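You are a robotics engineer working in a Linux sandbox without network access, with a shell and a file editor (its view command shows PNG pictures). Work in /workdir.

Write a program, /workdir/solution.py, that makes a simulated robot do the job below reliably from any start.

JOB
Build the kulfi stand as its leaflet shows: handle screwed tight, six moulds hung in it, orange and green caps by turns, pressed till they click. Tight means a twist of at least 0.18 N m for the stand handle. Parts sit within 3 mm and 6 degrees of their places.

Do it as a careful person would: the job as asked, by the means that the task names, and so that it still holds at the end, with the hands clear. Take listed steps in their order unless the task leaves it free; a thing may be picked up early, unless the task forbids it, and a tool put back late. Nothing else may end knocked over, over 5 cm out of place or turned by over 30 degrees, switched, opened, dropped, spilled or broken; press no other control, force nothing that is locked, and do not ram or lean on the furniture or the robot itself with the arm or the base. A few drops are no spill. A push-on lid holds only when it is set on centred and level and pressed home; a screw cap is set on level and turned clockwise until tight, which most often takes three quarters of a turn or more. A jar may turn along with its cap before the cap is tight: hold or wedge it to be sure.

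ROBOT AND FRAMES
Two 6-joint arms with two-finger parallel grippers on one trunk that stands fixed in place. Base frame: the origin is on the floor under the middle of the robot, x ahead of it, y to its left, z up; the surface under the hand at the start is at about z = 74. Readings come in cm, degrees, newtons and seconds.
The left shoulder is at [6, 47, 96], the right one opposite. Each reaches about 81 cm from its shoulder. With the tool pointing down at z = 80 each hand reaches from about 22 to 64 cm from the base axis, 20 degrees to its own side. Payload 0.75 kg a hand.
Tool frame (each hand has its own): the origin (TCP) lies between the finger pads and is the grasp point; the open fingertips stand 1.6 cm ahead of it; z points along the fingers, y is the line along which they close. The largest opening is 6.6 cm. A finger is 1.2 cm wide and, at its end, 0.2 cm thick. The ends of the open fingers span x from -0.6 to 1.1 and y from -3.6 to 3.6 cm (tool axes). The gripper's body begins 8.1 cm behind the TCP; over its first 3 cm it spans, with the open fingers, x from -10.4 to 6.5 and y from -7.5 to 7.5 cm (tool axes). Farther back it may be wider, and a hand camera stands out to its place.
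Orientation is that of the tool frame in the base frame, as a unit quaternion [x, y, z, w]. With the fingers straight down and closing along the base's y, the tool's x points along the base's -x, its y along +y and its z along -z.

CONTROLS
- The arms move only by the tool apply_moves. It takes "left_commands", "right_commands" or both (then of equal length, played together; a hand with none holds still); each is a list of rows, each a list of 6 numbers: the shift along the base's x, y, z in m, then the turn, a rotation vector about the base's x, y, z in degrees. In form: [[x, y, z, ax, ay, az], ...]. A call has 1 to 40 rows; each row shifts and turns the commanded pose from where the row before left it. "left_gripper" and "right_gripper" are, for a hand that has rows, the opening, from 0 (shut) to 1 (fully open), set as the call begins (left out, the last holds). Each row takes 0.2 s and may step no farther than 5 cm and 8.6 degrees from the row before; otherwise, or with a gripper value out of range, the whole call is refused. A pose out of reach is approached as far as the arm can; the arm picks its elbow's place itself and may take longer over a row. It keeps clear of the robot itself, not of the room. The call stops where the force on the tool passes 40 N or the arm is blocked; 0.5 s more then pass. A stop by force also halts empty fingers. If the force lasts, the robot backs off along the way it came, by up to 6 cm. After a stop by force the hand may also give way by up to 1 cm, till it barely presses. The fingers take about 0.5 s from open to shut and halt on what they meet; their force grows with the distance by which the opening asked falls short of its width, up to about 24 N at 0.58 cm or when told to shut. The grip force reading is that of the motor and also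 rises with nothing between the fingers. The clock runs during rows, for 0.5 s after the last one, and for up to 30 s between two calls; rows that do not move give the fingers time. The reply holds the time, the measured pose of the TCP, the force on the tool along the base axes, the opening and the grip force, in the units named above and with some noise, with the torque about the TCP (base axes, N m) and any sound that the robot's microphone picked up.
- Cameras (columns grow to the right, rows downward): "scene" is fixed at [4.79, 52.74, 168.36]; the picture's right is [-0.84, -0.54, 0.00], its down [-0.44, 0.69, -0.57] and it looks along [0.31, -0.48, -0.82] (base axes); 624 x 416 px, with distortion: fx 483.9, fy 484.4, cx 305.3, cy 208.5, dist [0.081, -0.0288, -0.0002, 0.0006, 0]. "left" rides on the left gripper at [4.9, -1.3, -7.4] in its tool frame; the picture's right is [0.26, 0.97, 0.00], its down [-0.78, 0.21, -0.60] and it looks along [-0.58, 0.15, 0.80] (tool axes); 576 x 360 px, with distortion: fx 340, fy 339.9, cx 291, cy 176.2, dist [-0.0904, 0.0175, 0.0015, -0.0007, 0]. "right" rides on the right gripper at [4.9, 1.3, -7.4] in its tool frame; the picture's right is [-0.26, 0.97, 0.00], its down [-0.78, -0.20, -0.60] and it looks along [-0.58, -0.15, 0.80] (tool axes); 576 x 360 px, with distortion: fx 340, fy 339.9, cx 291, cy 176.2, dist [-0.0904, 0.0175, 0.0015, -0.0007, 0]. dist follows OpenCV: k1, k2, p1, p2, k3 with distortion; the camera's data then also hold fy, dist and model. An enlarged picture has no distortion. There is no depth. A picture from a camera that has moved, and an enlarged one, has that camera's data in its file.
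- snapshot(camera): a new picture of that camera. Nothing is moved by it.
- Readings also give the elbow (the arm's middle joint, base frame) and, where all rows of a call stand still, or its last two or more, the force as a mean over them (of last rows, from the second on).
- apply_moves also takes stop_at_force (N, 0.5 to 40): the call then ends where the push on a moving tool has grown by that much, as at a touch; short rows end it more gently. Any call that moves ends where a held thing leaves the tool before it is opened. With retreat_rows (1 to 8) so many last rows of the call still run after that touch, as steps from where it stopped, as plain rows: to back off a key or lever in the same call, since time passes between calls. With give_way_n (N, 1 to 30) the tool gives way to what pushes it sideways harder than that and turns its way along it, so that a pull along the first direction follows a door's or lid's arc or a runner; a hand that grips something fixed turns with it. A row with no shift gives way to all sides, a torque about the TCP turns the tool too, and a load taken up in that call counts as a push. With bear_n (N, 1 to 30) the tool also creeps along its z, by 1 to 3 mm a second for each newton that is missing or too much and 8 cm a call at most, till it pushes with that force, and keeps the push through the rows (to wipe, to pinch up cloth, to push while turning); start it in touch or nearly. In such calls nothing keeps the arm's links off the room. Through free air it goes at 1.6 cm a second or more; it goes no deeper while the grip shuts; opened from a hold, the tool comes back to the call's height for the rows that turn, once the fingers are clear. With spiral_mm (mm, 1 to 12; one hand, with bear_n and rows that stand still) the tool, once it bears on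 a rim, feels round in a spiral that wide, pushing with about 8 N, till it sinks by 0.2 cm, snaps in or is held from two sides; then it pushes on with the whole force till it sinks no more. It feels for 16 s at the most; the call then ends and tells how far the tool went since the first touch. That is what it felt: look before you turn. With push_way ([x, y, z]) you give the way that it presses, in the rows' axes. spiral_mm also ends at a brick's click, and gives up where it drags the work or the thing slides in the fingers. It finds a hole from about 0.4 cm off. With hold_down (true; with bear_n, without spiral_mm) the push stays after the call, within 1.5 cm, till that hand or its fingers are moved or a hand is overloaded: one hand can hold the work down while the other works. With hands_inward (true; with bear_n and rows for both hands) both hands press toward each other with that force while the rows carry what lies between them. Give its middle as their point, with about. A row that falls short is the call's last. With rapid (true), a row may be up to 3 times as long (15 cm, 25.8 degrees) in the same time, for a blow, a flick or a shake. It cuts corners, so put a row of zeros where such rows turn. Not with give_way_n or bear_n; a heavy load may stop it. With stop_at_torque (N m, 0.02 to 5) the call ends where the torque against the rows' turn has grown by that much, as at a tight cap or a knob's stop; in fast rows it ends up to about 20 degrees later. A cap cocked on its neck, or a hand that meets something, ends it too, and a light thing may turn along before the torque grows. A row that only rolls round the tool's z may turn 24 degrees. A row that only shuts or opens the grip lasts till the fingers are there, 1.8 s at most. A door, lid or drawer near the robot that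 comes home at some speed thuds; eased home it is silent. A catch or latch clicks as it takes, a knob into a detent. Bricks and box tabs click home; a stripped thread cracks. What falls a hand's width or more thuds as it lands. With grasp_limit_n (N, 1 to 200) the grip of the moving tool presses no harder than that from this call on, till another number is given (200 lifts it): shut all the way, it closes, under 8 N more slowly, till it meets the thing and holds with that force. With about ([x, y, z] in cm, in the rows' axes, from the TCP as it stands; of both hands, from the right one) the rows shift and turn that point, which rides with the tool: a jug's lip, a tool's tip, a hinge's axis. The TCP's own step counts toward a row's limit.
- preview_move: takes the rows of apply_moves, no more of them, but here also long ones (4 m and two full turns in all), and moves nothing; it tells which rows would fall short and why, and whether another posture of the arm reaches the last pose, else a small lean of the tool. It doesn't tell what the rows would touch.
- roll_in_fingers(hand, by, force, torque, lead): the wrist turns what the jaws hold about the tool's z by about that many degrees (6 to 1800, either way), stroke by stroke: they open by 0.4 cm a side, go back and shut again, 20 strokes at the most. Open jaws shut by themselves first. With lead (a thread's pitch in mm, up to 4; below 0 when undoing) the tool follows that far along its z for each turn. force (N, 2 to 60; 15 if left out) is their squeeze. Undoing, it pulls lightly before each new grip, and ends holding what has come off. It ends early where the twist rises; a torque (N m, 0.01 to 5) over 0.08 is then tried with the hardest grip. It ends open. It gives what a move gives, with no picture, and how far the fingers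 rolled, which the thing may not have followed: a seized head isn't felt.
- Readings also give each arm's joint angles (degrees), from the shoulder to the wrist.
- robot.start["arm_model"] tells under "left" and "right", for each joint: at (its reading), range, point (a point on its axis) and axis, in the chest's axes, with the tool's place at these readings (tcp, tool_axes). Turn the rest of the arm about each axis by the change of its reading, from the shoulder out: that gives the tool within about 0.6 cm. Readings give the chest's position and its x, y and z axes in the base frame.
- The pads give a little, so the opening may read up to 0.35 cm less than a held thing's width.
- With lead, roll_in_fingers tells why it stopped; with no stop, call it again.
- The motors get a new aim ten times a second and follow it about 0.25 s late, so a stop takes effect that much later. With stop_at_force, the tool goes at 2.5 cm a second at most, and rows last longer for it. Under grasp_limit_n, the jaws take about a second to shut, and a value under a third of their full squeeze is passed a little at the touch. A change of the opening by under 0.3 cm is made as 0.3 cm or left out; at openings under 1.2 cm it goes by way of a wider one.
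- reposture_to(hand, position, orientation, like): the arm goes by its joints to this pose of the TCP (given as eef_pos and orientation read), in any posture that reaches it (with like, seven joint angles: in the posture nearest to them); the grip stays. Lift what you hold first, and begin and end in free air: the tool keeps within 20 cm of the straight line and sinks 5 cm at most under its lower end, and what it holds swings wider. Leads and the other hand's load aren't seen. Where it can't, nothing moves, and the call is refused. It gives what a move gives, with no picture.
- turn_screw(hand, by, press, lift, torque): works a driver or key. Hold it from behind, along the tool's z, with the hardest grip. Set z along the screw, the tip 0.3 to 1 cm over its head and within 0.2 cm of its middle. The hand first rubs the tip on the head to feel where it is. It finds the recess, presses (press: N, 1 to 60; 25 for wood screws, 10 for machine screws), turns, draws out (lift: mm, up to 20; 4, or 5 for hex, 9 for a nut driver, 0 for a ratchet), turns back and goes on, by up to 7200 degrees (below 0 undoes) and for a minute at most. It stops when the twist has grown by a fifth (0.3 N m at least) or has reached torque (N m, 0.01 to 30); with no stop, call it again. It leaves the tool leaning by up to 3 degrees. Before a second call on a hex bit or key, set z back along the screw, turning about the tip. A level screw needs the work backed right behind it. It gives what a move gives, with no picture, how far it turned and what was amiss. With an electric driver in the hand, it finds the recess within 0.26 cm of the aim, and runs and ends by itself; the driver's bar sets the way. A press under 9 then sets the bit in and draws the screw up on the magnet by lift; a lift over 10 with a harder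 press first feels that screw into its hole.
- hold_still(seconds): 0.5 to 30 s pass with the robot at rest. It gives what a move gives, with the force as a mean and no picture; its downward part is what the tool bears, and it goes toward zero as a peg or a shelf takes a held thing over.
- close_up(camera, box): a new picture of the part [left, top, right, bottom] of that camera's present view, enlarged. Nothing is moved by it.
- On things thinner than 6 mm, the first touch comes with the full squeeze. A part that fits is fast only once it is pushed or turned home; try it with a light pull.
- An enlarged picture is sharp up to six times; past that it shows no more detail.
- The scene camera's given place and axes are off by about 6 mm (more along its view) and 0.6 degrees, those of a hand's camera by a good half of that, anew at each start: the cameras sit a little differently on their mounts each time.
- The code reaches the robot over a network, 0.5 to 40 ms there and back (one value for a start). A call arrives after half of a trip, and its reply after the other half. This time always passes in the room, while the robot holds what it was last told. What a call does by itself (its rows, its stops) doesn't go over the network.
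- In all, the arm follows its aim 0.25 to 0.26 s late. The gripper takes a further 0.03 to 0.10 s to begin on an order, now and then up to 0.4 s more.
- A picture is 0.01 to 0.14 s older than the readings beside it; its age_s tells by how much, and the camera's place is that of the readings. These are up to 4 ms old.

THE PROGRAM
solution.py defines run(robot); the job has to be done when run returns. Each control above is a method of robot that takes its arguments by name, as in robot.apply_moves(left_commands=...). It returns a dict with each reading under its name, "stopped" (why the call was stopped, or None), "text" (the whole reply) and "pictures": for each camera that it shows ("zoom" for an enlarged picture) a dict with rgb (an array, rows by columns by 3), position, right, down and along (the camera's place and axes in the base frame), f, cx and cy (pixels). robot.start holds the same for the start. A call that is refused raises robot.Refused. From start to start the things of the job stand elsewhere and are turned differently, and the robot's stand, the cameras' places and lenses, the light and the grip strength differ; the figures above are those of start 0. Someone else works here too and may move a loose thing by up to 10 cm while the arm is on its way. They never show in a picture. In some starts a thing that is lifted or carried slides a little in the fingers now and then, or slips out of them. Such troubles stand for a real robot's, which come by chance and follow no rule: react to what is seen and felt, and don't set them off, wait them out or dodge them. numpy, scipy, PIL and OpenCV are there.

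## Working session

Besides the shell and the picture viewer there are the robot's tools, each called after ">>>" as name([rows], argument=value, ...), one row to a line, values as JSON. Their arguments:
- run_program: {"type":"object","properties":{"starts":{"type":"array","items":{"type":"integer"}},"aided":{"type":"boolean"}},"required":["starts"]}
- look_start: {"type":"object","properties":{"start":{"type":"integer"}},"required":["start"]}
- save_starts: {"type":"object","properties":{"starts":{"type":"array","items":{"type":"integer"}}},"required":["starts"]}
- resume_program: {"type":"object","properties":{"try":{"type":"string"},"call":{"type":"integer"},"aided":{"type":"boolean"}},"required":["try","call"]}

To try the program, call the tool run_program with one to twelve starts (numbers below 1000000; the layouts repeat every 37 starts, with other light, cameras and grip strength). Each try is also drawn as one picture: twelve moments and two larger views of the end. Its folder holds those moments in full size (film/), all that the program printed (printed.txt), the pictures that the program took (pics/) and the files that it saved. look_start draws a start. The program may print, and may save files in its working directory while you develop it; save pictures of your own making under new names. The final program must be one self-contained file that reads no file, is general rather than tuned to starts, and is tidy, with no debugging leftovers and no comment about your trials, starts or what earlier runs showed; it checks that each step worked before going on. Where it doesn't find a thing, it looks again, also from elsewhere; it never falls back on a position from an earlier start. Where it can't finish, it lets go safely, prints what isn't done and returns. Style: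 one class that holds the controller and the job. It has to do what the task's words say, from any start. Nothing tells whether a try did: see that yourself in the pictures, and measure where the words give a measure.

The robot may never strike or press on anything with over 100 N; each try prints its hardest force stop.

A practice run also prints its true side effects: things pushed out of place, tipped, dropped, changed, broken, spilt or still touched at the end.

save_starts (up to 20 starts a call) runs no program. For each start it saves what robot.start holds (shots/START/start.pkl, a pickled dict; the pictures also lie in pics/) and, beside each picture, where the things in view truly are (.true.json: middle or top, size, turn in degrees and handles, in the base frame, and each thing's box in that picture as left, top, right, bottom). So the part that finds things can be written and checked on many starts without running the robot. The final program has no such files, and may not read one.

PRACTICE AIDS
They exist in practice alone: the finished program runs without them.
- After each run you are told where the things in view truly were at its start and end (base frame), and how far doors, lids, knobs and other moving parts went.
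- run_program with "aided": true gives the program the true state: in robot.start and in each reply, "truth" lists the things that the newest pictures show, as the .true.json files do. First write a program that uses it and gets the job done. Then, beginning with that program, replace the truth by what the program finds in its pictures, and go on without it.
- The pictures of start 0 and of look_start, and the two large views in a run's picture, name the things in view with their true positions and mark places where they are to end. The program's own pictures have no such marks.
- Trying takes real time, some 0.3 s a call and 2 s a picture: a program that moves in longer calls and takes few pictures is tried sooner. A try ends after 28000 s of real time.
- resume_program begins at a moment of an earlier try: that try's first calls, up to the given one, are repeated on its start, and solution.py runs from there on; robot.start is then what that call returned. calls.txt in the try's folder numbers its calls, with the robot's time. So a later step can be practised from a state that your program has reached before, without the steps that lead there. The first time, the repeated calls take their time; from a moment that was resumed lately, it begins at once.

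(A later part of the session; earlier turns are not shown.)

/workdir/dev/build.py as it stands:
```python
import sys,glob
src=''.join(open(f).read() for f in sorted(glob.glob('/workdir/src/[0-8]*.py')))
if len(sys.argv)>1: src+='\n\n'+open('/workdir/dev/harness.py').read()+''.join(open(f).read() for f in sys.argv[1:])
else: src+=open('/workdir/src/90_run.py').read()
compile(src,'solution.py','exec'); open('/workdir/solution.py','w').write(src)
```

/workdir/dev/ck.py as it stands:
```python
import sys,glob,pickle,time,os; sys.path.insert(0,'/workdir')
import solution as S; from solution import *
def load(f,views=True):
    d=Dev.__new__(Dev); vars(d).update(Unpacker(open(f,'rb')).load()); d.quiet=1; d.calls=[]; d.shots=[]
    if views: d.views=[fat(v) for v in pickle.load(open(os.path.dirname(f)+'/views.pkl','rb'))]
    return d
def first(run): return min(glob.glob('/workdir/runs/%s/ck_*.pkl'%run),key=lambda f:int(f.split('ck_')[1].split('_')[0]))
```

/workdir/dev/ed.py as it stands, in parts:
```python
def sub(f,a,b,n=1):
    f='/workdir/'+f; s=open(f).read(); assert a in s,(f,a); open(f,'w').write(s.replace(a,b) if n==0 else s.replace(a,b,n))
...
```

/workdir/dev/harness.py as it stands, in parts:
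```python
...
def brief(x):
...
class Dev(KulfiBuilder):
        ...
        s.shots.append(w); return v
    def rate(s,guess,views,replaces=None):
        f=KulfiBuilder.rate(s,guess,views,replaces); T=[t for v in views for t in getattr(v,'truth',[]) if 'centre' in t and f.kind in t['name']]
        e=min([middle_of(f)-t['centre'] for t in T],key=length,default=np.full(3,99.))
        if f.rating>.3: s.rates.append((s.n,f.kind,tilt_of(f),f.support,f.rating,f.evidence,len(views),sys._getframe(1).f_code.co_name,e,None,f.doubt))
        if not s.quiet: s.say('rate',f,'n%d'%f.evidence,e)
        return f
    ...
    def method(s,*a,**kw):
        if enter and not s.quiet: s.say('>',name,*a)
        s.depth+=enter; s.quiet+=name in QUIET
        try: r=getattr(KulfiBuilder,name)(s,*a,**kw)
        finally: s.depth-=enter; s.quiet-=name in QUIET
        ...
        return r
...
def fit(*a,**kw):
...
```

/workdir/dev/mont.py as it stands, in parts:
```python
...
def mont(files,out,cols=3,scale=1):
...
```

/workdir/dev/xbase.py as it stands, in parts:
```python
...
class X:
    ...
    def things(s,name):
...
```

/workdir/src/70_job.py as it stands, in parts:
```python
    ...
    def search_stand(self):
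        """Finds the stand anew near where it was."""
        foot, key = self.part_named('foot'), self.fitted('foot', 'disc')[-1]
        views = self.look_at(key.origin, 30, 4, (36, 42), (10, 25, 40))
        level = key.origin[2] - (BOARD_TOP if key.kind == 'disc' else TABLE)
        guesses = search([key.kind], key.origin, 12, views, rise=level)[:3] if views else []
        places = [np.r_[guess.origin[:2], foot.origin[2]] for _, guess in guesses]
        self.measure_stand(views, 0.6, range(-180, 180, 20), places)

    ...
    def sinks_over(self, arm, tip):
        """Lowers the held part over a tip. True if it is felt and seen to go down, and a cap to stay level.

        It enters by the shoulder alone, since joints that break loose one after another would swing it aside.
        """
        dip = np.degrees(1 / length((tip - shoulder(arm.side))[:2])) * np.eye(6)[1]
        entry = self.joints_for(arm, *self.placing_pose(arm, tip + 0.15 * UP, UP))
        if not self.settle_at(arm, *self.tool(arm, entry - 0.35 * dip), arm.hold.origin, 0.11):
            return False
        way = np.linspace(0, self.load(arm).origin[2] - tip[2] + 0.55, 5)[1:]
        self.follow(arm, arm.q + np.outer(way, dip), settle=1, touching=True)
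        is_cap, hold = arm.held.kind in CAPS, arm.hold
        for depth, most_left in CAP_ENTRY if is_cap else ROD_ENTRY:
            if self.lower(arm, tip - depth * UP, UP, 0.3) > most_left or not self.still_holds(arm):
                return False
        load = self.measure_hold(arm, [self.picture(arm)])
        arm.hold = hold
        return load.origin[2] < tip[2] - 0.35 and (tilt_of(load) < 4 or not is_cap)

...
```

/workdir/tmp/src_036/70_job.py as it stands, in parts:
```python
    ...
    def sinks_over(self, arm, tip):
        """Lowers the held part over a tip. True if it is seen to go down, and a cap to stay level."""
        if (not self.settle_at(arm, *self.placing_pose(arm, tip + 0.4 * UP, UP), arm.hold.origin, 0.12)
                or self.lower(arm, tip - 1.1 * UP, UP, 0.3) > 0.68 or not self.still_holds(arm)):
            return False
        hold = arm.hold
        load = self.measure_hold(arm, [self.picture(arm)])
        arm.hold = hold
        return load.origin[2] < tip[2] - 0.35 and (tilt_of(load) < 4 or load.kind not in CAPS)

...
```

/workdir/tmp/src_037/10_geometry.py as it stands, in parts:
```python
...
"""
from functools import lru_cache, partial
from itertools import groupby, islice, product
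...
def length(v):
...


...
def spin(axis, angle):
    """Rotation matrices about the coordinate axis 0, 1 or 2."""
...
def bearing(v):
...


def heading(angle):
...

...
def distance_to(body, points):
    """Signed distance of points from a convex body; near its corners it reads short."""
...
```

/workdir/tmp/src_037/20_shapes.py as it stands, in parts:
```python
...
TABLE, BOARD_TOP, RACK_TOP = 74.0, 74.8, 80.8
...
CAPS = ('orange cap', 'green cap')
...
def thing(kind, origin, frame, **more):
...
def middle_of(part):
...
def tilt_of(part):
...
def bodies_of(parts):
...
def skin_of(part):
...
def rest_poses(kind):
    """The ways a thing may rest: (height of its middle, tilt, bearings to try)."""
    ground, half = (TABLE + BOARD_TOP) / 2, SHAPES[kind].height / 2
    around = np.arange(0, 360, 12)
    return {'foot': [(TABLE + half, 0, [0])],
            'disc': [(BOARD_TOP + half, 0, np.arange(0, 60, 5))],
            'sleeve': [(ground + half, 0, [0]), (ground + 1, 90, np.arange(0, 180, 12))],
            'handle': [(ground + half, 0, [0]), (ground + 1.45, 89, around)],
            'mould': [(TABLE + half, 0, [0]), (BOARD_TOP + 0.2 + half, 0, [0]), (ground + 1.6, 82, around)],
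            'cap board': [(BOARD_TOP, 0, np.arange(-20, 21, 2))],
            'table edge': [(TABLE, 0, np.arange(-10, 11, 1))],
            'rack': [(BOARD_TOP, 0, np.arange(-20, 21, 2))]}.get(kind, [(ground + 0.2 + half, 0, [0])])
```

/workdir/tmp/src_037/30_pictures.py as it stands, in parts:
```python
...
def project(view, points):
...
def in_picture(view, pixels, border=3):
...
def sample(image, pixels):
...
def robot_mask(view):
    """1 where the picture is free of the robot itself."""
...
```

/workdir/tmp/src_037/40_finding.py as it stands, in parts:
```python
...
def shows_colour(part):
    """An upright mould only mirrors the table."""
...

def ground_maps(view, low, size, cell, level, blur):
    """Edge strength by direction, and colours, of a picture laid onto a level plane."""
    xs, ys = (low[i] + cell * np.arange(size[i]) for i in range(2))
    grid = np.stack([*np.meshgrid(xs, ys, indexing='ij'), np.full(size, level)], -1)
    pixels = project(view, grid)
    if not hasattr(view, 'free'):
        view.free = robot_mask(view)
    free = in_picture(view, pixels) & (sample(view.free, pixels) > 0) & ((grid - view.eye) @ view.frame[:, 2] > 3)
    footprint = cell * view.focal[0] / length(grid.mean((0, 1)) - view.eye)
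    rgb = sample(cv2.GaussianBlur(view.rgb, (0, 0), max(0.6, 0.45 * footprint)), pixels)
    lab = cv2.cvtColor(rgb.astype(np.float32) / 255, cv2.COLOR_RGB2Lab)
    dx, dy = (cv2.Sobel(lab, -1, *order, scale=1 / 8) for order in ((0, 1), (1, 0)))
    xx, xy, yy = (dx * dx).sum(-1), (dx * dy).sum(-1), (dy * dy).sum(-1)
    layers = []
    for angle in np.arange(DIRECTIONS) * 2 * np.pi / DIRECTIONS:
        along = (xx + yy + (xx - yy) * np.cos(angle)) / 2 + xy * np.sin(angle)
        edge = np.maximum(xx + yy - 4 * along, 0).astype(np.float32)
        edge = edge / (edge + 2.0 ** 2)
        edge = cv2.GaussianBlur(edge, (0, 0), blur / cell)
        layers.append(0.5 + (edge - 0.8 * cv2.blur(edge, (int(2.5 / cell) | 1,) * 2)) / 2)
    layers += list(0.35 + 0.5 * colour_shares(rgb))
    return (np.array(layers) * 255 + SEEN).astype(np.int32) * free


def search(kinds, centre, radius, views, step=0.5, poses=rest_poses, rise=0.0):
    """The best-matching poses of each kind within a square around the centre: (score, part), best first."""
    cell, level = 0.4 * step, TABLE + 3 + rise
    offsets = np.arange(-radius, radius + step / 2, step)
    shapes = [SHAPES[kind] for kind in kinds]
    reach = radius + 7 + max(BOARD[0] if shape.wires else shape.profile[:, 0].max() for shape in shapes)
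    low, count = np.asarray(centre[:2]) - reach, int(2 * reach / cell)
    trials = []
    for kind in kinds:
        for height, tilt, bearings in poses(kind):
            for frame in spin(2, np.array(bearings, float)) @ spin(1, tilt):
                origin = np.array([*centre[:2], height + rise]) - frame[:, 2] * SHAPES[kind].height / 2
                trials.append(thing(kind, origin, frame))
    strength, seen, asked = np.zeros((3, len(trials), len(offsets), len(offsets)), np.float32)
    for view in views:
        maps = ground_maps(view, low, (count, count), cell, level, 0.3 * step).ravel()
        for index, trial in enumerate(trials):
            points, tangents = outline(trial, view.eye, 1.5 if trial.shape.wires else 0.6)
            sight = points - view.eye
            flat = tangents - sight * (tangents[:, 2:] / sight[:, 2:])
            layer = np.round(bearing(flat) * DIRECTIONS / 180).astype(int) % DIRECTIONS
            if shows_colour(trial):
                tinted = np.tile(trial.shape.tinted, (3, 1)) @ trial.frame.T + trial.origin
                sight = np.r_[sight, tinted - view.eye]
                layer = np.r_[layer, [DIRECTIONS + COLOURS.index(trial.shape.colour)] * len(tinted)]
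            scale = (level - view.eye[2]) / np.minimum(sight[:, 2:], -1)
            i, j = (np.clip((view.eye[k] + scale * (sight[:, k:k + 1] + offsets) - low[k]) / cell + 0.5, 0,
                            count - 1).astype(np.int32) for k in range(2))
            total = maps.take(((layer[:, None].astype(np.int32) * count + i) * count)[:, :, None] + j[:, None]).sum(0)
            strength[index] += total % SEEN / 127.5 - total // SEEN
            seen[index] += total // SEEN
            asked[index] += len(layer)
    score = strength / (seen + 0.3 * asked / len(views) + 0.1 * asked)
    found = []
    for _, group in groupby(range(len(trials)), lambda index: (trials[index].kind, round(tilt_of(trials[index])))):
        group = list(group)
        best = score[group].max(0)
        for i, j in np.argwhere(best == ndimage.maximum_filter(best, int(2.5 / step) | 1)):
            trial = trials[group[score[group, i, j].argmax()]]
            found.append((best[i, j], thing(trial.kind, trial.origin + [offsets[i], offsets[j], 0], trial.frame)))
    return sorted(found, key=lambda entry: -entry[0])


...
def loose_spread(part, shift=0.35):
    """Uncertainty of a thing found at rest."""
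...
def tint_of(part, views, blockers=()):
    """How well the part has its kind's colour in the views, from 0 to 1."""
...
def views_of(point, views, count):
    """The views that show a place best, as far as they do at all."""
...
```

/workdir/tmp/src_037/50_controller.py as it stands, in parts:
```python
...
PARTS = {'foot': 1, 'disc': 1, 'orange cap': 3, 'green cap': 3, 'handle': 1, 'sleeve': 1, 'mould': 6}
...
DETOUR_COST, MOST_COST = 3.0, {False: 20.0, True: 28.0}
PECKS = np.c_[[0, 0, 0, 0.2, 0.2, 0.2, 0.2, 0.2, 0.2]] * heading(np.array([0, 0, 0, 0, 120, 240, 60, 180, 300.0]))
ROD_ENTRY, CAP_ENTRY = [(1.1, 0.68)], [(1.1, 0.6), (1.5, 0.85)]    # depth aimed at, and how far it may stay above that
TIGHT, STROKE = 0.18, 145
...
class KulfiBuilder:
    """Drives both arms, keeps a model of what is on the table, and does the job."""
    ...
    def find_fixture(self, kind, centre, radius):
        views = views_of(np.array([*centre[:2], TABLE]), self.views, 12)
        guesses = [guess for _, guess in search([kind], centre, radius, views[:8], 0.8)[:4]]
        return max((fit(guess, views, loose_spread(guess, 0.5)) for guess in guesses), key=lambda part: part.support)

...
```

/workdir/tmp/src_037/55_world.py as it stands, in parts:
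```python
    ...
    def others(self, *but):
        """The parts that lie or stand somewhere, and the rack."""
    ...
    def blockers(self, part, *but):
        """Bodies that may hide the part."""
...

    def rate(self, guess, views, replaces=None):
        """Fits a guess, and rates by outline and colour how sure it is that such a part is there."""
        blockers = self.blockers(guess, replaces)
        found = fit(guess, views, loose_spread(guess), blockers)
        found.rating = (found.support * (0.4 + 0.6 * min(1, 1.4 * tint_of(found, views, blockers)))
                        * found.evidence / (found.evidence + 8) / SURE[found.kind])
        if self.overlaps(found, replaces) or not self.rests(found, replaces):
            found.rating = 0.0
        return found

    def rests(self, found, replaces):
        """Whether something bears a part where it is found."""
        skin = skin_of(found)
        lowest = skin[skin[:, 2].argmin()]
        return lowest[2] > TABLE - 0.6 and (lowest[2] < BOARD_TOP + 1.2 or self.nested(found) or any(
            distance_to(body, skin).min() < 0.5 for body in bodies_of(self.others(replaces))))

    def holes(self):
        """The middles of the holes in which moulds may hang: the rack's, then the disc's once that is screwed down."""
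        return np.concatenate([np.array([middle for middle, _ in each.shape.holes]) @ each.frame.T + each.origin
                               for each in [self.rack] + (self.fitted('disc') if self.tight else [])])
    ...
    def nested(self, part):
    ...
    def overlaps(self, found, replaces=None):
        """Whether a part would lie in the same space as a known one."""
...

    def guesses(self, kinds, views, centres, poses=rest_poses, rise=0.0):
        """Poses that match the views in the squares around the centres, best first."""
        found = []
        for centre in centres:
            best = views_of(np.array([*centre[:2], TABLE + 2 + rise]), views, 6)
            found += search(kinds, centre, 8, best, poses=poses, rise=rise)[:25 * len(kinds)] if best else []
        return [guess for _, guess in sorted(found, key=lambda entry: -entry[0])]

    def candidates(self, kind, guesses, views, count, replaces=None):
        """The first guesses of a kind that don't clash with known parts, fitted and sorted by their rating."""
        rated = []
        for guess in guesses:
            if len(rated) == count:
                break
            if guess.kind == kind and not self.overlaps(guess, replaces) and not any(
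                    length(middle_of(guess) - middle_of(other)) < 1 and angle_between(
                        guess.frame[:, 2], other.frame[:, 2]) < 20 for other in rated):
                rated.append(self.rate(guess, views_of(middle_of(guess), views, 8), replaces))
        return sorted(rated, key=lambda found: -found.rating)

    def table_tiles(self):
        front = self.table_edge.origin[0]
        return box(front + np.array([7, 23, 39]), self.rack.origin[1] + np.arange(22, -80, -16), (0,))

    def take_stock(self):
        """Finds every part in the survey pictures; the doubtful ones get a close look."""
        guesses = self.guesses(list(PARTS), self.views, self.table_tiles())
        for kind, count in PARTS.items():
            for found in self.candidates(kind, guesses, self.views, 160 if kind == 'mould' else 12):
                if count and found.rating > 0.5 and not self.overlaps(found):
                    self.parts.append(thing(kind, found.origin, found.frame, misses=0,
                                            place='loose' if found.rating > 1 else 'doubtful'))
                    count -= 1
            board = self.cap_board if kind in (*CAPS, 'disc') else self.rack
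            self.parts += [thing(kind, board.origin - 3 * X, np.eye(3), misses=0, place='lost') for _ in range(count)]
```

View /workdir/tmp/a.png

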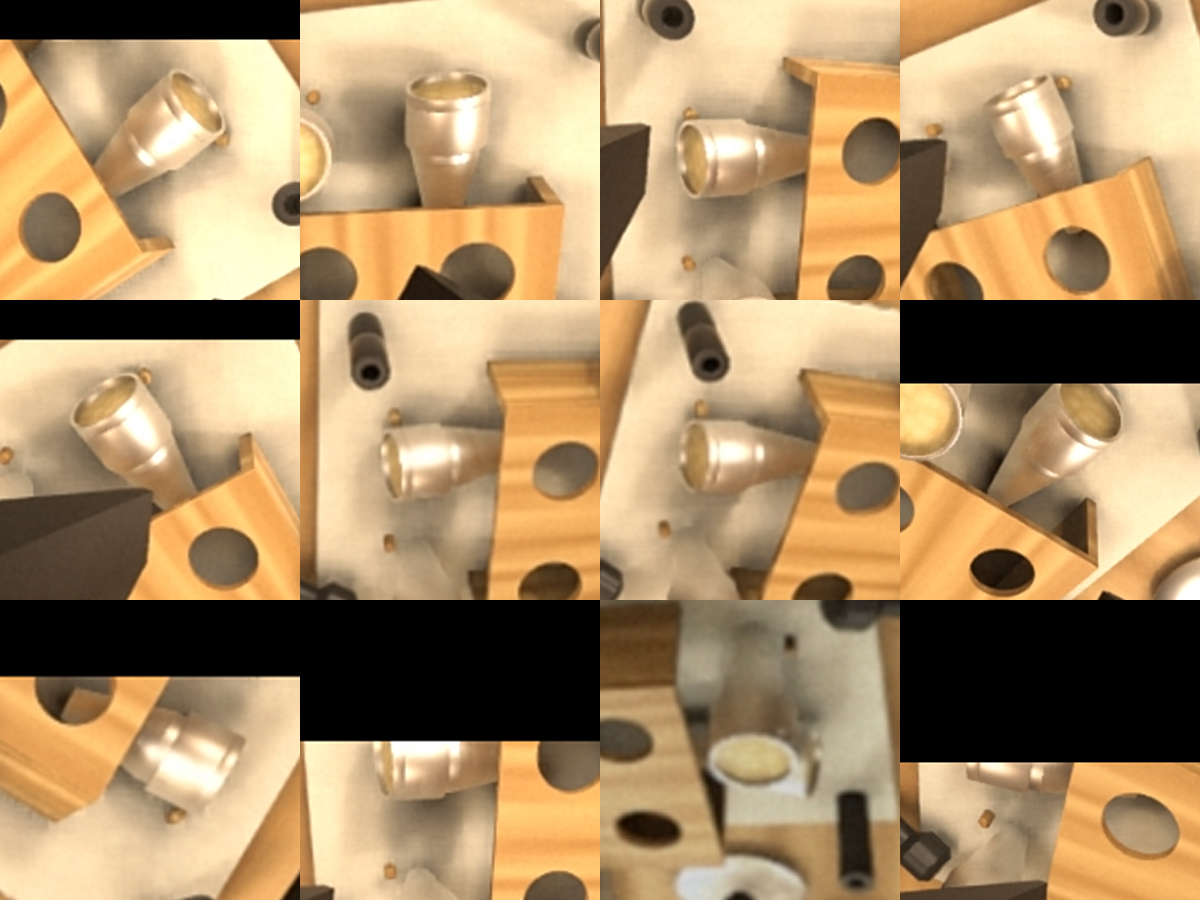

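```bash
cd /workdir/dev; cat > t38.py <<'EOF'
from ck import *
d=load(first('038_start25')); d.parts=[p for p in d.parts if p.kind!='mould']
P=np.array([42.07,21.66,76.63]); vs=views_of(P,d.views,8)
best=max((d.rate(thing('mould',P-4.3*(spin(2,b)@spin(1,77))[:,2],spin(2,b)@spin(1,77)),vs) for b in range(160,201,8)),key=lambda f:f.rating)
print(brief(best),bearing(best.frame[:,2]),tint_of(best,vs,d.blockers(best)))
for c in d.table_tiles():
    if abs(c-P)[:2].max()<9.5:
        r=search(['mould'],c,8,views_of(np.array([*c[:2],76]),d.views,6)); print('tile',c,len(r))
        for i,(s,g) in enumerate(r):
            if length(middle_of(g)-P)<3 or i<3: print('  ',i,'%.3f'%s,brief(g),'%.0f'%bearing(g.frame[:,2]))
G=[g for g in d.guesses(list(PARTS),d.views,d.table_tiles()) if g.kind=='mould']; print(len(G))
for i,g in enumerate(G):
    if length(middle_of(g)-P)<3: print(i,brief(g),'%.0f'%bearing(g.frame[:,2]),d.overlaps(g),brief(d.rate(g,vs)))
EOF
python3 t38.py
```

```text
mould[42.13 21.64 76.58] t77.4 s0.62 r1.27 d0.04 -176.9218248774652 0.6132127434015274
tile [36.87 25.57  0.  ] 69
   0 0.224 mould[40.87 17.57 76.  ] t82.0 0
   1 0.209 mould[34.87 27.07 76.  ] t82.0 84
   2 0.199 mould[37.37 30.07 76.  ] t82.0 -168
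   6 0.191 mould[39.87 20.57 76.  ] t82.0 -84
   8 0.184 mould[40.37 23.57 76.  ] t82.0 24
   32 0.070 mould[41.37 21.57 78.3 ] t0.0 0
1080
39 mould[39.87 20.57 76.  ] t82.0 -84 False mould[39.89 20.41 75.77] t88.5 s0.20 r0.45 d0.08
61 mould[40.37 23.57 76.  ] t82.0 24 False mould[40.43 23.26 77.01] t84.2 s0.13 r0.29 d0.08
325 mould[41.37 21.57 78.3 ] t0.0 0 False mould[41.03 21.34 77.92] t3.3 s0.17 r0.38 d0.06
```

```bash
cd /workdir/dev; ls ../shots/25 ../shots/25/pics; cat > t39.py <<'EOF'
"""rank of the first useful guess for lying moulds: t39.py VARIANTS START.."""
from ck import *
import json
base=S.rest_poses; around=np.arange(0,360,12)
def variant(k):
    def poses(kind):
        p=base(kind)
        if k in 'bcd': p=p[:2]+[(75.85,79,around),(76.6,78,around)]
        if k in 'd': p+=[(76.5,90,around)]
        return p
    return poses
sc=S.shows_colour
for n in map(int,sys.argv[2:]):
    runs=sorted(glob.glob('/workdir/runs/*_start%d/views.pkl'%n)); runs=[r for r in runs if glob.glob(os.path.dirname(r)+'/ck_*stand.pkl')]
    if not runs: continue
    T=[t for f in glob.glob('/workdir/shots/%d/pics/*.true.json'%n) for t in (lambda j:j if isinstance(j,list) else j['things'])(json.load(open(f)))]
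    d=load(first(runs[-1].split('/')[-2]))
    T+=[t for v in d.views for t in getattr(v,'truth',[])]
    L=list({tuple(np.round(t['centre'])):t for t in T if t['name']=='kulfi mould' and t['centre'][2]<77.6}.values())
    if not L: continue
    d.parts=[p for p in d.parts if p.kind!='mould']; out=[]
    for k in sys.argv[1]:
        S.shows_colour=(lambda p:False) if k in 'ce' else sc
        G=d.guesses(['mould'],d.views,d.table_tiles(),variant(k)); G=[g for g in G[:300] if not d.overlaps(g)]; S.shows_colour=sc; r=[]
        for t in L:
            P=np.array(t['centre']); vs=views_of(P,d.views,8)
            r.append(next((i for i,g in enumerate(G) if length(middle_of(g)-P)<2.5 and d.rate(g,vs).rating>.85),-1))
        out.append('%s%s'%(k,r))
    print(n,[(t['centre'][2],t['tilt']) for t in L],*out,flush=True)
EOF
export OMP_NUM_THREADS=1 OPENBLAS_NUM_THREADS=1; time (python3 t39.py abc 25 $(seq 0 14) > ../tmp/r1.txt 2>&1 & python3 t39.py abc $(seq 15 24) 26 27 28 29 > ../tmp/r2.txt 2>&1; wait); cat ../tmp/r1.txt ../tmp/r2.txt
```

```text
../shots/25:
pics
start.pkl

../shots/25/pics:
000_left.json
000_left.png
000_left.true.json
000_right.json
000_right.png
000_right.true.json
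000_scene.json
000_scene.png
000_scene.true.json
25 [(76.5, 77)] a[-1] b[-1] c[69]
0 [(75.7, 77), (75.7, 77)] a[38, 75] b[33, 135] c[8, 87]
2 [(75.7, 77)] a[-1] b[-1] c[-1]
4 [(75.7, 77)] a[1] b[1] c[9]
5 [(75.8, 77)] a[-1] b[12] c[-1]
6 [(76.0, 86)] a[3] b[1] c[11]
7 [(75.8, 77), (75.7, 77)] a[37, 5] b[12, 5] c[73, 137]
8 [(75.7, 77)] a[-1] b[21] c[73]
11 [(75.8, 79)] a[6] b[3] c[109]
14 [(76.5, 77), (76.2, 91)] a[92, 6] b[-1, 3] c[-1, 44]
16 [(75.7, 77), (75.7, 77)] a[4, 20] b[2, 32] c[-1, 46]
17 [(75.7, 77)] a[2] b[9] c[49]
19 [(76.1, 90), (76.0, 86)] a[-1, 3] b[-1, 2] c[-1, 49]
20 [(75.7, 77)] a[26] b[30] c[87]
21 [(76.0, 87)] a[4] b[4] c[41]
27 [(76.0, 86)] a[6] b[8] c[7]
real	5m0.351s
user	8m3.082s
sys	0m1.738s
```

```bash
cd /workdir; sed -n 1,60p src/30_pictures.py
```

```text
# ---------------------------------------------------------------- pictures

def project(view, points):
    local = (points - view.eye) @ view.frame
    depth = np.maximum(local[..., 2], 0.3)
    x, y = local[..., 0] / depth, local[..., 1] / depth
    k1, k2, p1, p2, _ = view.distortion
    r = np.minimum(x * x + y * y, 2)
    gain = 1 + k1 * r + k2 * r * r
    return view.centre + view.focal * np.stack([x * gain + 2 * p1 * x * y + p2 * (r + 2 * x * x),
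                                                y * gain + 2 * p2 * x * y + p1 * (r + 2 * y * y)], -1)


def camera_rays(view, pixels):
    """Directions of pixels in the camera's own frame."""
    matrix = np.array([[view.focal[0], 0, view.centre[0]], [0, view.focal[1], view.centre[1]], [0, 0, 1]])
    flat = cv2.undistortPoints(np.array(pixels, float).reshape(-1, 1, 2), matrix, view.distortion)[:, 0]
    return unit(np.c_[flat, np.ones(len(flat))])


def in_picture(view, pixels, border=3):
    rows, columns = view.rgb.shape[:2]
    return ((pixels > border) & (pixels < np.array([columns, rows]) - 1 - border)).all(-1)


def sample(image, pixels):
    pixels = np.asarray(pixels, np.float32)
    return cv2.remap(image, pixels[..., 0], pixels[..., 1], cv2.INTER_LINEAR, borderMode=cv2.BORDER_REPLICATE)


def lab_of(view):
    return cv2.GaussianBlur(cv2.cvtColor(view.rgb.astype(np.float32) / 255, cv2.COLOR_RGB2Lab), (0, 0), 0.7)


def robot_mask(view):
    """1 where the picture is free of the robot itself."""
    rows, columns = view.rgb.shape[:2]
    grid = np.stack(np.meshgrid(np.arange(2, columns, 4), np.arange(2, rows, 4)), -1)
    far = view.eye + 70 * camera_rays(view, grid) @ view.frame.T
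    free = ~hidden(far, view.eye, view.robot, 0.15).reshape(grid.shape[:2])
    free = cv2.erode(free.astype(np.uint8), np.ones((3, 3)))
    return cv2.resize(free, (columns, rows), interpolation=cv2.INTER_NEAREST)


def keypoints(view):
    """Rays, descriptors and weights of a picture's SIFT features."""
    finder = cv2.SIFT_create(1500, contrastThreshold=0.01, enable_precise_upscale=True)
    found, codes = finder.detectAndCompute(cv2.cvtColor(view.rgb, cv2.COLOR_RGB2GRAY), robot_mask(view))
    if len(found) < 2:
        return np.tile(UP, (2, 1)), np.zeros((2, 128), np.float32), np.zeros(2)
    sizes = np.array([point.size for point in found])
    return (camera_rays(view, [point.pt for point in found]), np.sqrt(codes / codes.sum(1, keepdims=True)),
            1 / (1 + (sizes / 6) ** 2))


def feature_tracks(features):
    """Features seen in three pictures or more: for each sighting its picture, track, ray and weight."""
    first = np.cumsum([0] + [len(rays) for rays, _, _ in features])
    links = [np.zeros((0, 2), int)]
    for i in range(len(features)):
```

```bash
cd /workdir && cat > tmp/e.py <<'EOF'
import sys; sys.path.insert(0,'dev')
from ed import *
sub('src/40_finding.py','''def ground_maps(view, low, size, cell, level, blur):''','''def unexplained(view, known):
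    """1 where the picture shows neither the robot nor one of the known things."""
    if not hasattr(view, 'free'):
        view.free = robot_mask(view)
    free = view.free.copy()
    wires = [np.linspace(a, b, 4) @ part.frame.T + part.origin for part in known for a, b in part.shape.wires]
    for corners in [body.corners for body in bodies_of(known)] + [wire[k:k + 2] for wire in wires for k in range(3)]:
        depth = ((corners - view.eye) @ view.frame[:, 2]).min()
        if depth > 8:
            shape = cv2.convexHull(project(view, corners).astype(np.int32))
            cv2.fillConvexPoly(free, shape, 0)
            cv2.polylines(free, [shape], True, 0, int(0.4 * view.focal[0] / depth) + 2)
    return free


def ground_maps(view, known, low, size, cell, level, blur):''')
sub('src/40_finding.py','''    if not hasattr(view, 'free'):
        view.free = robot_mask(view)
    free = in_picture(view, pixels) & (sample(view.free, pixels) > 0) & ((grid - view.eye) @ view.frame[:, 2] > 3)
''','''    free = (in_picture(view, pixels) & (sample(unexplained(view, known), pixels) > 0)
            & ((grid - view.eye) @ view.frame[:, 2] > 3))
''')
sub('src/40_finding.py',"poses=rest_poses, rise=0.0):","poses=rest_poses, rise=0.0, known=()):")
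sub('src/40_finding.py',"ground_maps(view, low,","ground_maps(view, known, low,")
sub('src/55_world.py',"found += search(kinds, centre, 8, best, poses=poses, rise=rise)[:25 * len(kinds)] if best else []","found += search(kinds, centre, 8, best, 0.5, poses, rise, known)[:25 * len(kinds)] if best else []")
sub('src/55_world.py',"centres, poses=rest_poses, rise=0.0):","centres, poses=rest_poses, rise=0.0, known=()):")
sub('dev/t39.py',"d.parts=[p for p in d.parts if p.kind!='mould']","d.parts=[p for p in d.parts if p.kind!='mould' or tilt_of(p)<20]")
sub('dev/t39.py',"variant(k));","variant(k),0,d.others()+[d.cap_board]);")
sub('dev/t39.py',"d.table_tiles()","[c for c in d.table_tiles() if c[1]>-12]")
EOF
python3 tmp/e.py && python3 dev/build.py dev/full.py; cd dev; export OMP_NUM_THREADS=1 OPENBLAS_NUM_THREADS=1; time (python3 t39.py abcd 25 $(seq 0 11) > ../tmp/r1.txt 2>&1 & python3 t39.py abcd $(seq 12 24) 26 27 28 29 > ../tmp/r2.txt 2>&1; wait); cat ../tmp/r1.txt ../tmp/r2.txt
```

```text
25 [(76.5, 77)] a[-1] b[-1] c[5] d[-1]
0 [(75.7, 77), (75.7, 77)] a[12, 0] b[13, 0] c[0, 9] d[19, 0]
2 [(75.7, 77)] a[-1] b[2] c[-1] d[2]
4 [(75.7, 77)] a[0] b[0] c[0] d[0]
5 [(75.8, 77)] a[49] b[3] c[-1] d[4]
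6 [(76.0, 86)] a[0] b[0] c[0] d[0]
7 [(75.8, 77), (75.7, 77)] a[0, 1] b[2, 0] c[6, 36] d[3, 0]
8 [(75.7, 77)] a[12] b[8] c[22] d[7]
11 [(75.8, 79)] a[0] b[0] c[47] d[0]
14 [(76.5, 77), (76.2, 91)] a[22, 0] b[-1, 0] c[26, 3] d[-1, 0]
16 [(75.7, 77), (75.7, 77)] a[-1, 4] b[3, 4] c[34, 7] d[5, 6]
17 [(75.7, 77)] a[0] b[2] c[22] d[2]
19 [(76.1, 90), (76.0, 86)] a[-1, 0] b[-1, 0] c[-1, -1] d[-1, 0]
20 [(75.7, 77)] a[0] b[0] c[1] d[0]
21 [(76.0, 87)] a[0] b[2] c[22] d[2]
27 [(76.0, 86)] a[0] b[0] c[0] d[0]
real	4m26.754s
user	7m56.608s
sys	0m1.248s
```

```bash
cd /workdir && cat > tmp/e.py <<'EOF'
import sys; sys.path.insert(0,'dev')
from ed import *
sub('src/40_finding.py','''            for frame in spin(2, np.array(bearings, float)) @ spin(1, tilt):
''','''            for angle, frame in zip(bearings, spin(2, np.array(bearings, float)) @ spin(1, tilt)):
''')
sub('src/40_finding.py',"trials.append(thing(kind, origin, frame))","trials.append(thing(kind, origin, frame, family=(kind, height, tilt, angle // 60 * (tilt > 0))))")
sub('src/40_finding.py',"lambda index: (trials[index].kind, round(tilt_of(trials[index])))","lambda index: trials[index].family")
sub('src/55_world.py',"[:25 * len(kinds)]","[:80 * len(kinds)]")
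EOF
python3 tmp/e.py && python3 dev/build.py dev/full.py; cd dev; export OMP_NUM_THREADS=1 OPENBLAS_NUM_THREADS=1; time (python3 t39.py abcd 25 $(seq 0 11) > ../tmp/r1.txt 2>&1 & python3 t39.py abcd $(seq 12 24) 26 27 28 29 > ../tmp/r2.txt 2>&1; wait); cat ../tmp/r1.txt ../tmp/r2.txt
```

```text
25 [(76.5, 77)] a[-1] b[129] c[5] d[-1]
0 [(75.7, 77), (75.7, 77)] a[20, 0] b[19, 0] c[0, 9] d[28, 0]
2 [(75.7, 77)] a[-1] b[2] c[-1] d[2]
4 [(75.7, 77)] a[0] b[0] c[0] d[0]
5 [(75.8, 77)] a[164] b[3] c[-1] d[4]
6 [(76.0, 86)] a[0] b[0] c[0] d[0]
7 [(75.8, 77), (75.7, 77)] a[0, 1] b[2, 0] c[6, 44] d[3, 0]
8 [(75.7, 77)] a[14] b[11] c[29] d[10]
11 [(75.8, 79)] a[0] b[0] c[81] d[0]
14 [(76.5, 77), (76.2, 91)] a[32, 0] b[79, 0] c[27, 3] d[123, 0]
16 [(75.7, 77), (75.7, 77)] a[-1, 4] b[3, 4] c[40, 7] d[5, 6]
17 [(75.7, 77)] a[0] b[2] c[25] d[2]
19 [(76.1, 90), (76.0, 86)] a[-1, 0] b[-1, 0] c[-1, -1] d[-1, 0]
20 [(75.7, 77)] a[0] b[0] c[1] d[0]
21 [(76.0, 87)] a[0] b[2] c[26] d[2]
27 [(76.0, 86)] a[0] b[0] c[0] d[0]
real	4m34.121s
user	8m17.118s
sys	0m1.700s
```

```bash
cd /workdir/dev; cat > t38.py <<'EOF'
from ck import *
from off import mont
d=load(first('036_start19'))
for p in d.parts:
    if p.kind=='mould': print(p.place,brief(p),bearing(p.frame[:,2]))
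t=max((p for p in d.parts if p.kind=='mould' and tilt_of(p)>45),key=lambda p:middle_of(p)[0]); P=middle_of(t); vs=views_of(P,d.views,8)
d.parts=[p for p in d.parts if p.kind!='mould' or tilt_of(p)<20]
best=d.rate(t,vs); print(brief(best),bearing(best.frame[:,2]),tint_of(best,vs,d.blockers(best)))
G=d.guesses(['mould'],d.views,[c for c in d.table_tiles() if c[1]>-12],rest_poses,0,d.others()+[d.cap_board]); print(len(G))
for i,g in enumerate(G):
    if length(middle_of(g)-P)<3: print(i,brief(g),'%.0f'%bearing(g.frame[:,2]),d.overlaps(g),brief(d.rate(g,vs)))
ims=[]
for v in vs:
    u=project(v,P); h=9*v.focal[0]/length(P-v.eye); M=np.array([[120/h,0,120-120/h*u[0]],[0,120/h,120-120/h*u[1]]]); ims.append(cv2.warpAffine(v.rgb[...,::-1].copy(),M,(240,240),flags=cv2.INTER_CUBIC))
mont(ims,'/workdir/tmp/a.png',4)
EOF
python3 t38.py | head -24; cd ..; ./q 036 19 98 150 "look_at" | head
```

```text
loose mould[74.9  23.87 79.91] t0.8 176.73908326897578
loose mould[75.14 15.78 79.75] t1.3 -173.82462506405403
loose mould[58.89 23.86 79.88] t0.3 -102.8335341610685
loose mould[62.57  3.82 76.1 ] t85.9 -88.5704519487375
loose mould[66.9  15.85 79.85] t0.6 -157.7932018504733
confirmed mould[65.63 34.25 76.35] t89.7 88.83075186326916
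mould[65.68 34.26 76.33] t90.4 s0.48 r1.07 d0.06 88.44805327005203 0.9783966023966951
960
54 mould[65.14 34.36 76.  ] t82.0 108 False mould[64.77 34.25 76.14] t92.8 s0.29 r0.65 d0.09
123 mould[65.14 31.36 76.  ] t82.0 84 True mould[64.86 31.21 75.51] t93.0 s0.16 r0.00 d0.14
141 mould[64.14 31.86 76.  ] t82.0 0 False mould[64.37 30.7  75.19] t83.3 s0.21 r0.00 d0.10
153 mould[65.64 34.36 76.  ] t82.0 -84 False mould[65.4  34.04 75.62] t82.8 s0.17 r0.37 d0.11
178 mould[66.14 36.36 76.  ] t82.0 72 False mould[65.43 36.37 75.96] t94.8 s0.25 r0.56 d0.09
210 mould[65.14 33.86 76.  ] t82.0 96 False mould[64.82 34.25 76.12] t92.6 s0.28 r0.62 d0.09
220 mould[66.14 34.36 76.  ] t82.0 120 False mould[64.96 34.35 75.93] t86.9 s0.27 r0.60 d0.09
232 mould[66.14 33.86 76.  ] t82.0 -72 False mould[65.75 34.13 76.28] t81.2 s0.21 r0.47 d0.10
259 mould[66.14 35.86 76.  ] t82.0 -84 False mould[65.41 36.3  75.88] t84.7 s0.19 r0.43 d0.10
304 mould[66.14 33.86 76.  ] t82.0 -60 False mould[66.14 32.91 76.11] t87.0 s0.21 r0.47 d0.13
326 mould[64.64 36.86 76.  ] t82.0 0 False mould[64.84 36.98 75.99] t81.6 s0.18 r0.33 d0.11
344 mould[65.64 33.86 76.  ] t82.0 -132 False mould[65.25 34.63 75.66] t78.1 s0.17 r0.37 d0.13
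345 mould[66.14 34.86 76.  ] t82.0 -132 False mould[65.32 34.85 75.58] t72.0 s0.18 r0.41 d0.11
358 mould[65.64 34.36 76.  ] t82.0 48 False mould[65.06 34.73 75.12] t79.6 s0.10 r0.00 d0.12
528 mould[64.14 33.86 78.3 ] t0.0 0 False mould[63.83 33.32 77.51] t0.9 s0.12 r0.00 d0.10
[98 94s] take_stock = None
[98 94s] stock mould:doubtful
[104 135s] rate mould[69.05 42.17 77.31] t0.7 s0.15 r0.00 d0.03 n629 [4.35 7.37 1.21]
[104 135s] confirm = None
[116 151s] candidates = [mould[66.76 24.16 80.23] t1.1 s0.26 r0.57 d0.10, mould[58.89 15.85 79.5] t0.0 s0.00 r0.00 d0.40]
[116 151s] candidates = [mould[65.67 34.27 76.35] t89.3 s0.49 r1.08 d0.03, mould[64.33 56.26 75.37] t82.5 s0.26 r0.56 d0.09 ..60]
[122 163s] rate mould[65.63 34.25 76.35] t89.7 s0.69 r1.55 d0.03 n555 [0.93 -0.55 0.25]
[122 163s] confirm = None
[122 163s] search_for = None
[122 163s] CHECKPOINT stand
```

View /workdir/tmp/a.png

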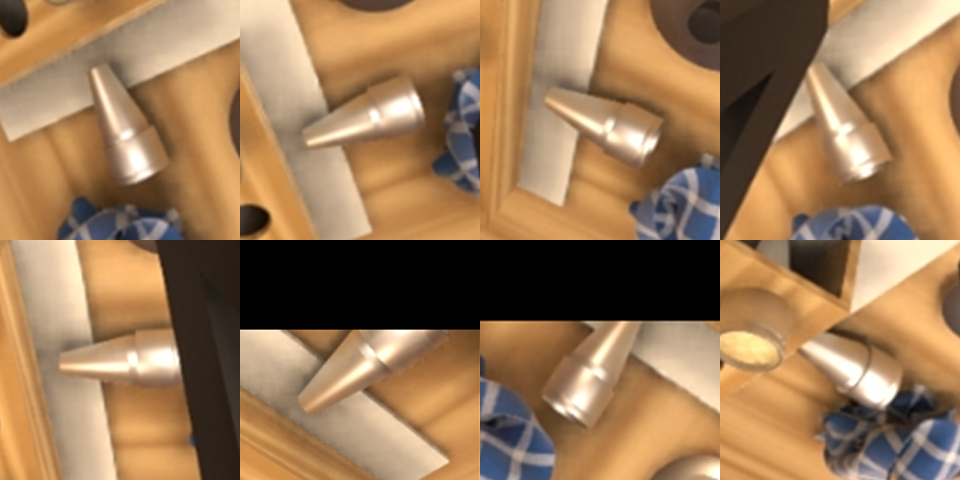

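```bash
cd /workdir && cat > tmp/e.py <<'EOF'
import sys; sys.path.insert(0,'dev')
from ed import *
sub('src/20_shapes.py',"""            'mould': [(TABLE + half, 0, [0]), (BOARD_TOP + 0.2 + half, 0, [0]), (ground + 1.6, 82, around)],
""","""            'mould': [(TABLE + half, 0, [0]), (BOARD_TOP + 0.2 + half, 0, [0]),
                      (TABLE + 1.9, 80, around), (BOARD_TOP + 1.8, 78, around)],
""")
sub('src/40_finding.py',"trials.append(thing(kind, origin, frame, family=(kind, height, tilt, angle // 60 * (tilt > 0))))","trials.append(thing(kind, origin, frame, rest=(kind, height, tilt), sector=angle // 60 * (tilt > 0)))")
sub('src/40_finding.py',"lambda index: trials[index].family","lambda index: (trials[index].rest, trials[index].sector)")
sub('src/40_finding.py',"""            found.append((best[i, j], thing(trial.kind, trial.origin + [offsets[i], offsets[j], 0], trial.frame)))
    return sorted(found, key=lambda entry: -entry[0])
""","""            found.append(thing(trial.kind, trial.origin + [offsets[i], offsets[j], 0], trial.frame, rest=trial.rest,
                               score=best[i, j]))
    return ranked(found)
""")
sub('src/40_finding.py','''def search(kinds''','''def stands_out(part):
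    """Whether its colour tells a part from what it lies on; steel looks like the boards."""
    return shows_colour(part) and (part.shape.colour != 'steel' or skin_of(part)[:, 2].min() < BOARD_TOP - 0.2)


def ranked(guesses):
    """The best guess of each way to rest, then the second best of each, and so on."""
    counts = Counter()
    for guess in sorted(guesses, key=lambda each: -each.score):
        counts[guess.rest] += 1
        guess.rank = counts[guess.rest], -guess.score
    return sorted(guesses, key=lambda each: each.rank)


def search(kinds''')
sub('src/40_finding.py',"around the centre: (score, part), best first.","around the centre, best first.")
sub('src/40_finding.py',"            if shows_colour(trial):","            if stands_out(trial):")
sub('src/10_geometry.py',"from functools","from collections import Counter\nfrom functools")
sub('src/50_controller.py',"guesses = [guess for _, guess in search([kind], centre, radius, views[:8], 0.8)[:4]]","guesses = search([kind], centre, radius, views[:8], 0.8)[:4]")
sub('src/70_job.py',"for _, guess in guesses]","for guess in guesses]")
method('src/55_world.py','guesses','''
    def guesses(self, kinds, views, centres, poses=rest_poses, rise=0.0):
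        """Poses that match the views in the squares around the centres, best first.

        What known things explain is left out, unless the part is sought on top of them.
        """
        found, known = [], [self.cap_board, *self.others()] if self.parts and not rise else []
        for centre in centres if kinds else ():
            best = views_of(np.array([*centre[:2], TABLE + 2 + rise]), views, 6)
            found += search(kinds, centre, 8, best, 0.5, poses, rise, known)[:80 * len(kinds)] if best else []
        return ranked(found)
''')
sub('src/55_world.py','''                rated.append(self.rate(guess, views_of(middle_of(guess), views, 8), replaces))
''','''                rated.append(self.rate(guess, views_of(middle_of(guess), views, 8), replaces))
        for scale in (2.2, 1.4):
            rated.sort(key=lambda found: -found.rating)
            for index in [index for index, found in enumerate(rated) if 0.35 < found.rating < 1][:12]:
                again = self.rate(rated[index], views_of(middle_of(rated[index]), views, 8), replaces, scale)
                rated[index] = max(rated[index], again, key=lambda found: found.rating)
''')
sub('src/55_world.py',"def rate(self, guess, views, replaces=None):","def rate(self, guess, views, replaces=None, scale=1.0):")
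sub('src/55_world.py',"found = fit(guess, views, loose_spread(guess), blockers)","found = fit(guess, views, scale * loose_spread(guess), blockers)")
method('src/55_world.py','take_stock','''
    def take_stock(self):
        """Finds every part in the survey pictures, the plain ones first; the doubtful ones are to get a close look."""
        missing, rated = dict(PARTS), {kind: [] for kind in PARTS}
        for least in (1, 0.5):
            kinds = [kind for kind in PARTS if missing[kind]]
            guesses = self.guesses(kinds, self.views, self.table_tiles())
            for kind in kinds:
                rated[kind] += self.candidates(kind, guesses, self.views, 80 if kind == 'mould' else 16)
                for found in sorted(rated[kind], key=lambda each: -each.rating):
                    if missing[kind] and found.rating > least and not self.overlaps(found):
                        self.parts.append(thing(kind, found.origin, found.frame, misses=0,
                                                place='loose' if found.rating > 1 else 'doubtful'))
                        missing[kind] -= 1
        for kind, count in missing.items():
            board = self.cap_board if kind in (*CAPS, 'disc') else self.rack
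            self.parts += [thing(kind, board.origin - 3 * X, np.eye(3), misses=0, place='lost') for _ in range(count)]
        self.parts.sort(key=lambda part: list(PARTS).index(part.kind))
''')
method('src/55_world.py','rests','''
    def rests(self, found, replaces):
        """Whether something bears a part where it is found."""
        skin = skin_of(found)
        lowest = skin[:, 2].min()
        if lowest < TABLE - 0.6 or (middle_of(found) - self.table_edge.origin) @ self.table_edge.frame[:, 0] < -0.5:
            return False
        return lowest < BOARD_TOP + 1.2 or self.nested(found) or any(
            distance_to(body, skin).min() < 0.5 for body in bodies_of(self.others(replaces)))
''')
sub('dev/harness.py',"""def rate(s,guess,views,replaces=None):
        f=KulfiBuilder.rate(s,guess,views,replaces)""","""def rate(s,guess,views,replaces=None,scale=1):
        f=KulfiBuilder.rate(s,guess,views,replaces,scale)""")
sub('src/50_controller.py',"""PECKS = np.c_[[0, 0, 0, 0.2, 0.2, 0.2, 0.2, 0.2, 0.2]] * heading(np.array([0, 0, 0, 0, 120, 240, 60, 180, 300.0]))
ROD_ENTRY, CAP_ENTRY = [(1.1, 0.68)], [(1.1, 0.6), (1.5, 0.85)]    # depth aimed at, and how far it may stay above that""",
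"""PECKS = np.r_[np.zeros((3, 3)), 0.15 * heading(np.array([0.0, 120, 240, 60, 180, 300]))]
ENTRY = ((1.1, 0.68), (1.5, 0.85))    # depths to which a part is lowered over a tip, and how far it may stay above""")
sub('src/70_job.py',"""        is_cap, hold = arm.held.kind in CAPS, arm.hold
        for depth, most_left in CAP_ENTRY if is_cap else ROD_ENTRY:
""","""        hold = arm.hold
        for depth, most_left in ENTRY[:1] if hold.kind == 'handle' else ENTRY:
""")
sub('src/70_job.py',"or not is_cap)","or load.kind not in CAPS)")
EOF
python3 tmp/e.py && python3 dev/build.py dev/full.py; cd dev; cat > t40.py <<'EOF'
"""take_stock offline against truth"""
from ck import *
for n in map(int,sys.argv[1:]):
    runs=sorted(glob.glob('/workdir/runs/*_start%d/views.pkl'%n)); runs=[r for r in runs if glob.glob(os.path.dirname(r)+'/ck_*stand.pkl')]
    if not runs: continue
    d=load(first(runs[-1].split('/')[-2])); T=[t for v in d.views for t in getattr(v,'truth',[]) if 'centre' in t]
    d.parts=[]; c=time.process_time(); d.rates=[]; d.take_stock(); out=[]
    for p in d.parts:
        e=min([length(middle_of(p)-t['centre']) for t in T if p.kind in t['name']],default=99)
        if e>1.3 or p.place!='loose': out.append('%s:%s e%.1f'%(brief(p),p.place,e))
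    print(n,'%.0fs'%(time.process_time()-c),*out,flush=True)
EOF
export OMP_NUM_THREADS=1 OPENBLAS_NUM_THREADS=1; time (python3 t40.py 25 2 5 8 0 > ../tmp/r1.txt 2>&1 & python3 t40.py 19 14 16 21 26 > ../tmp/r2.txt 2>&1; wait); cat ../tmp/r1.txt ../tmp/r2.txt
```

```text
25 68s
2 67s mould[49.39 12.91 75.97] t77.1:doubtful e0.7
5 44s
8 48s
0 69s
19 68s mould[75.14 15.78 79.75] t1.3:loose e1.3 mould[ 82.84 -33.31  76.36] t76.8:doubtful e43.2
14 70s mould[ 74.15 -13.29  76.51] t76.3:doubtful e39.1
16 44s
21 64s mould[51.07 40.61 76.14] t87.1:doubtful e0.3
26 47s
real	5m0.274s
user	9m50.027s
sys	0m2.667s
```

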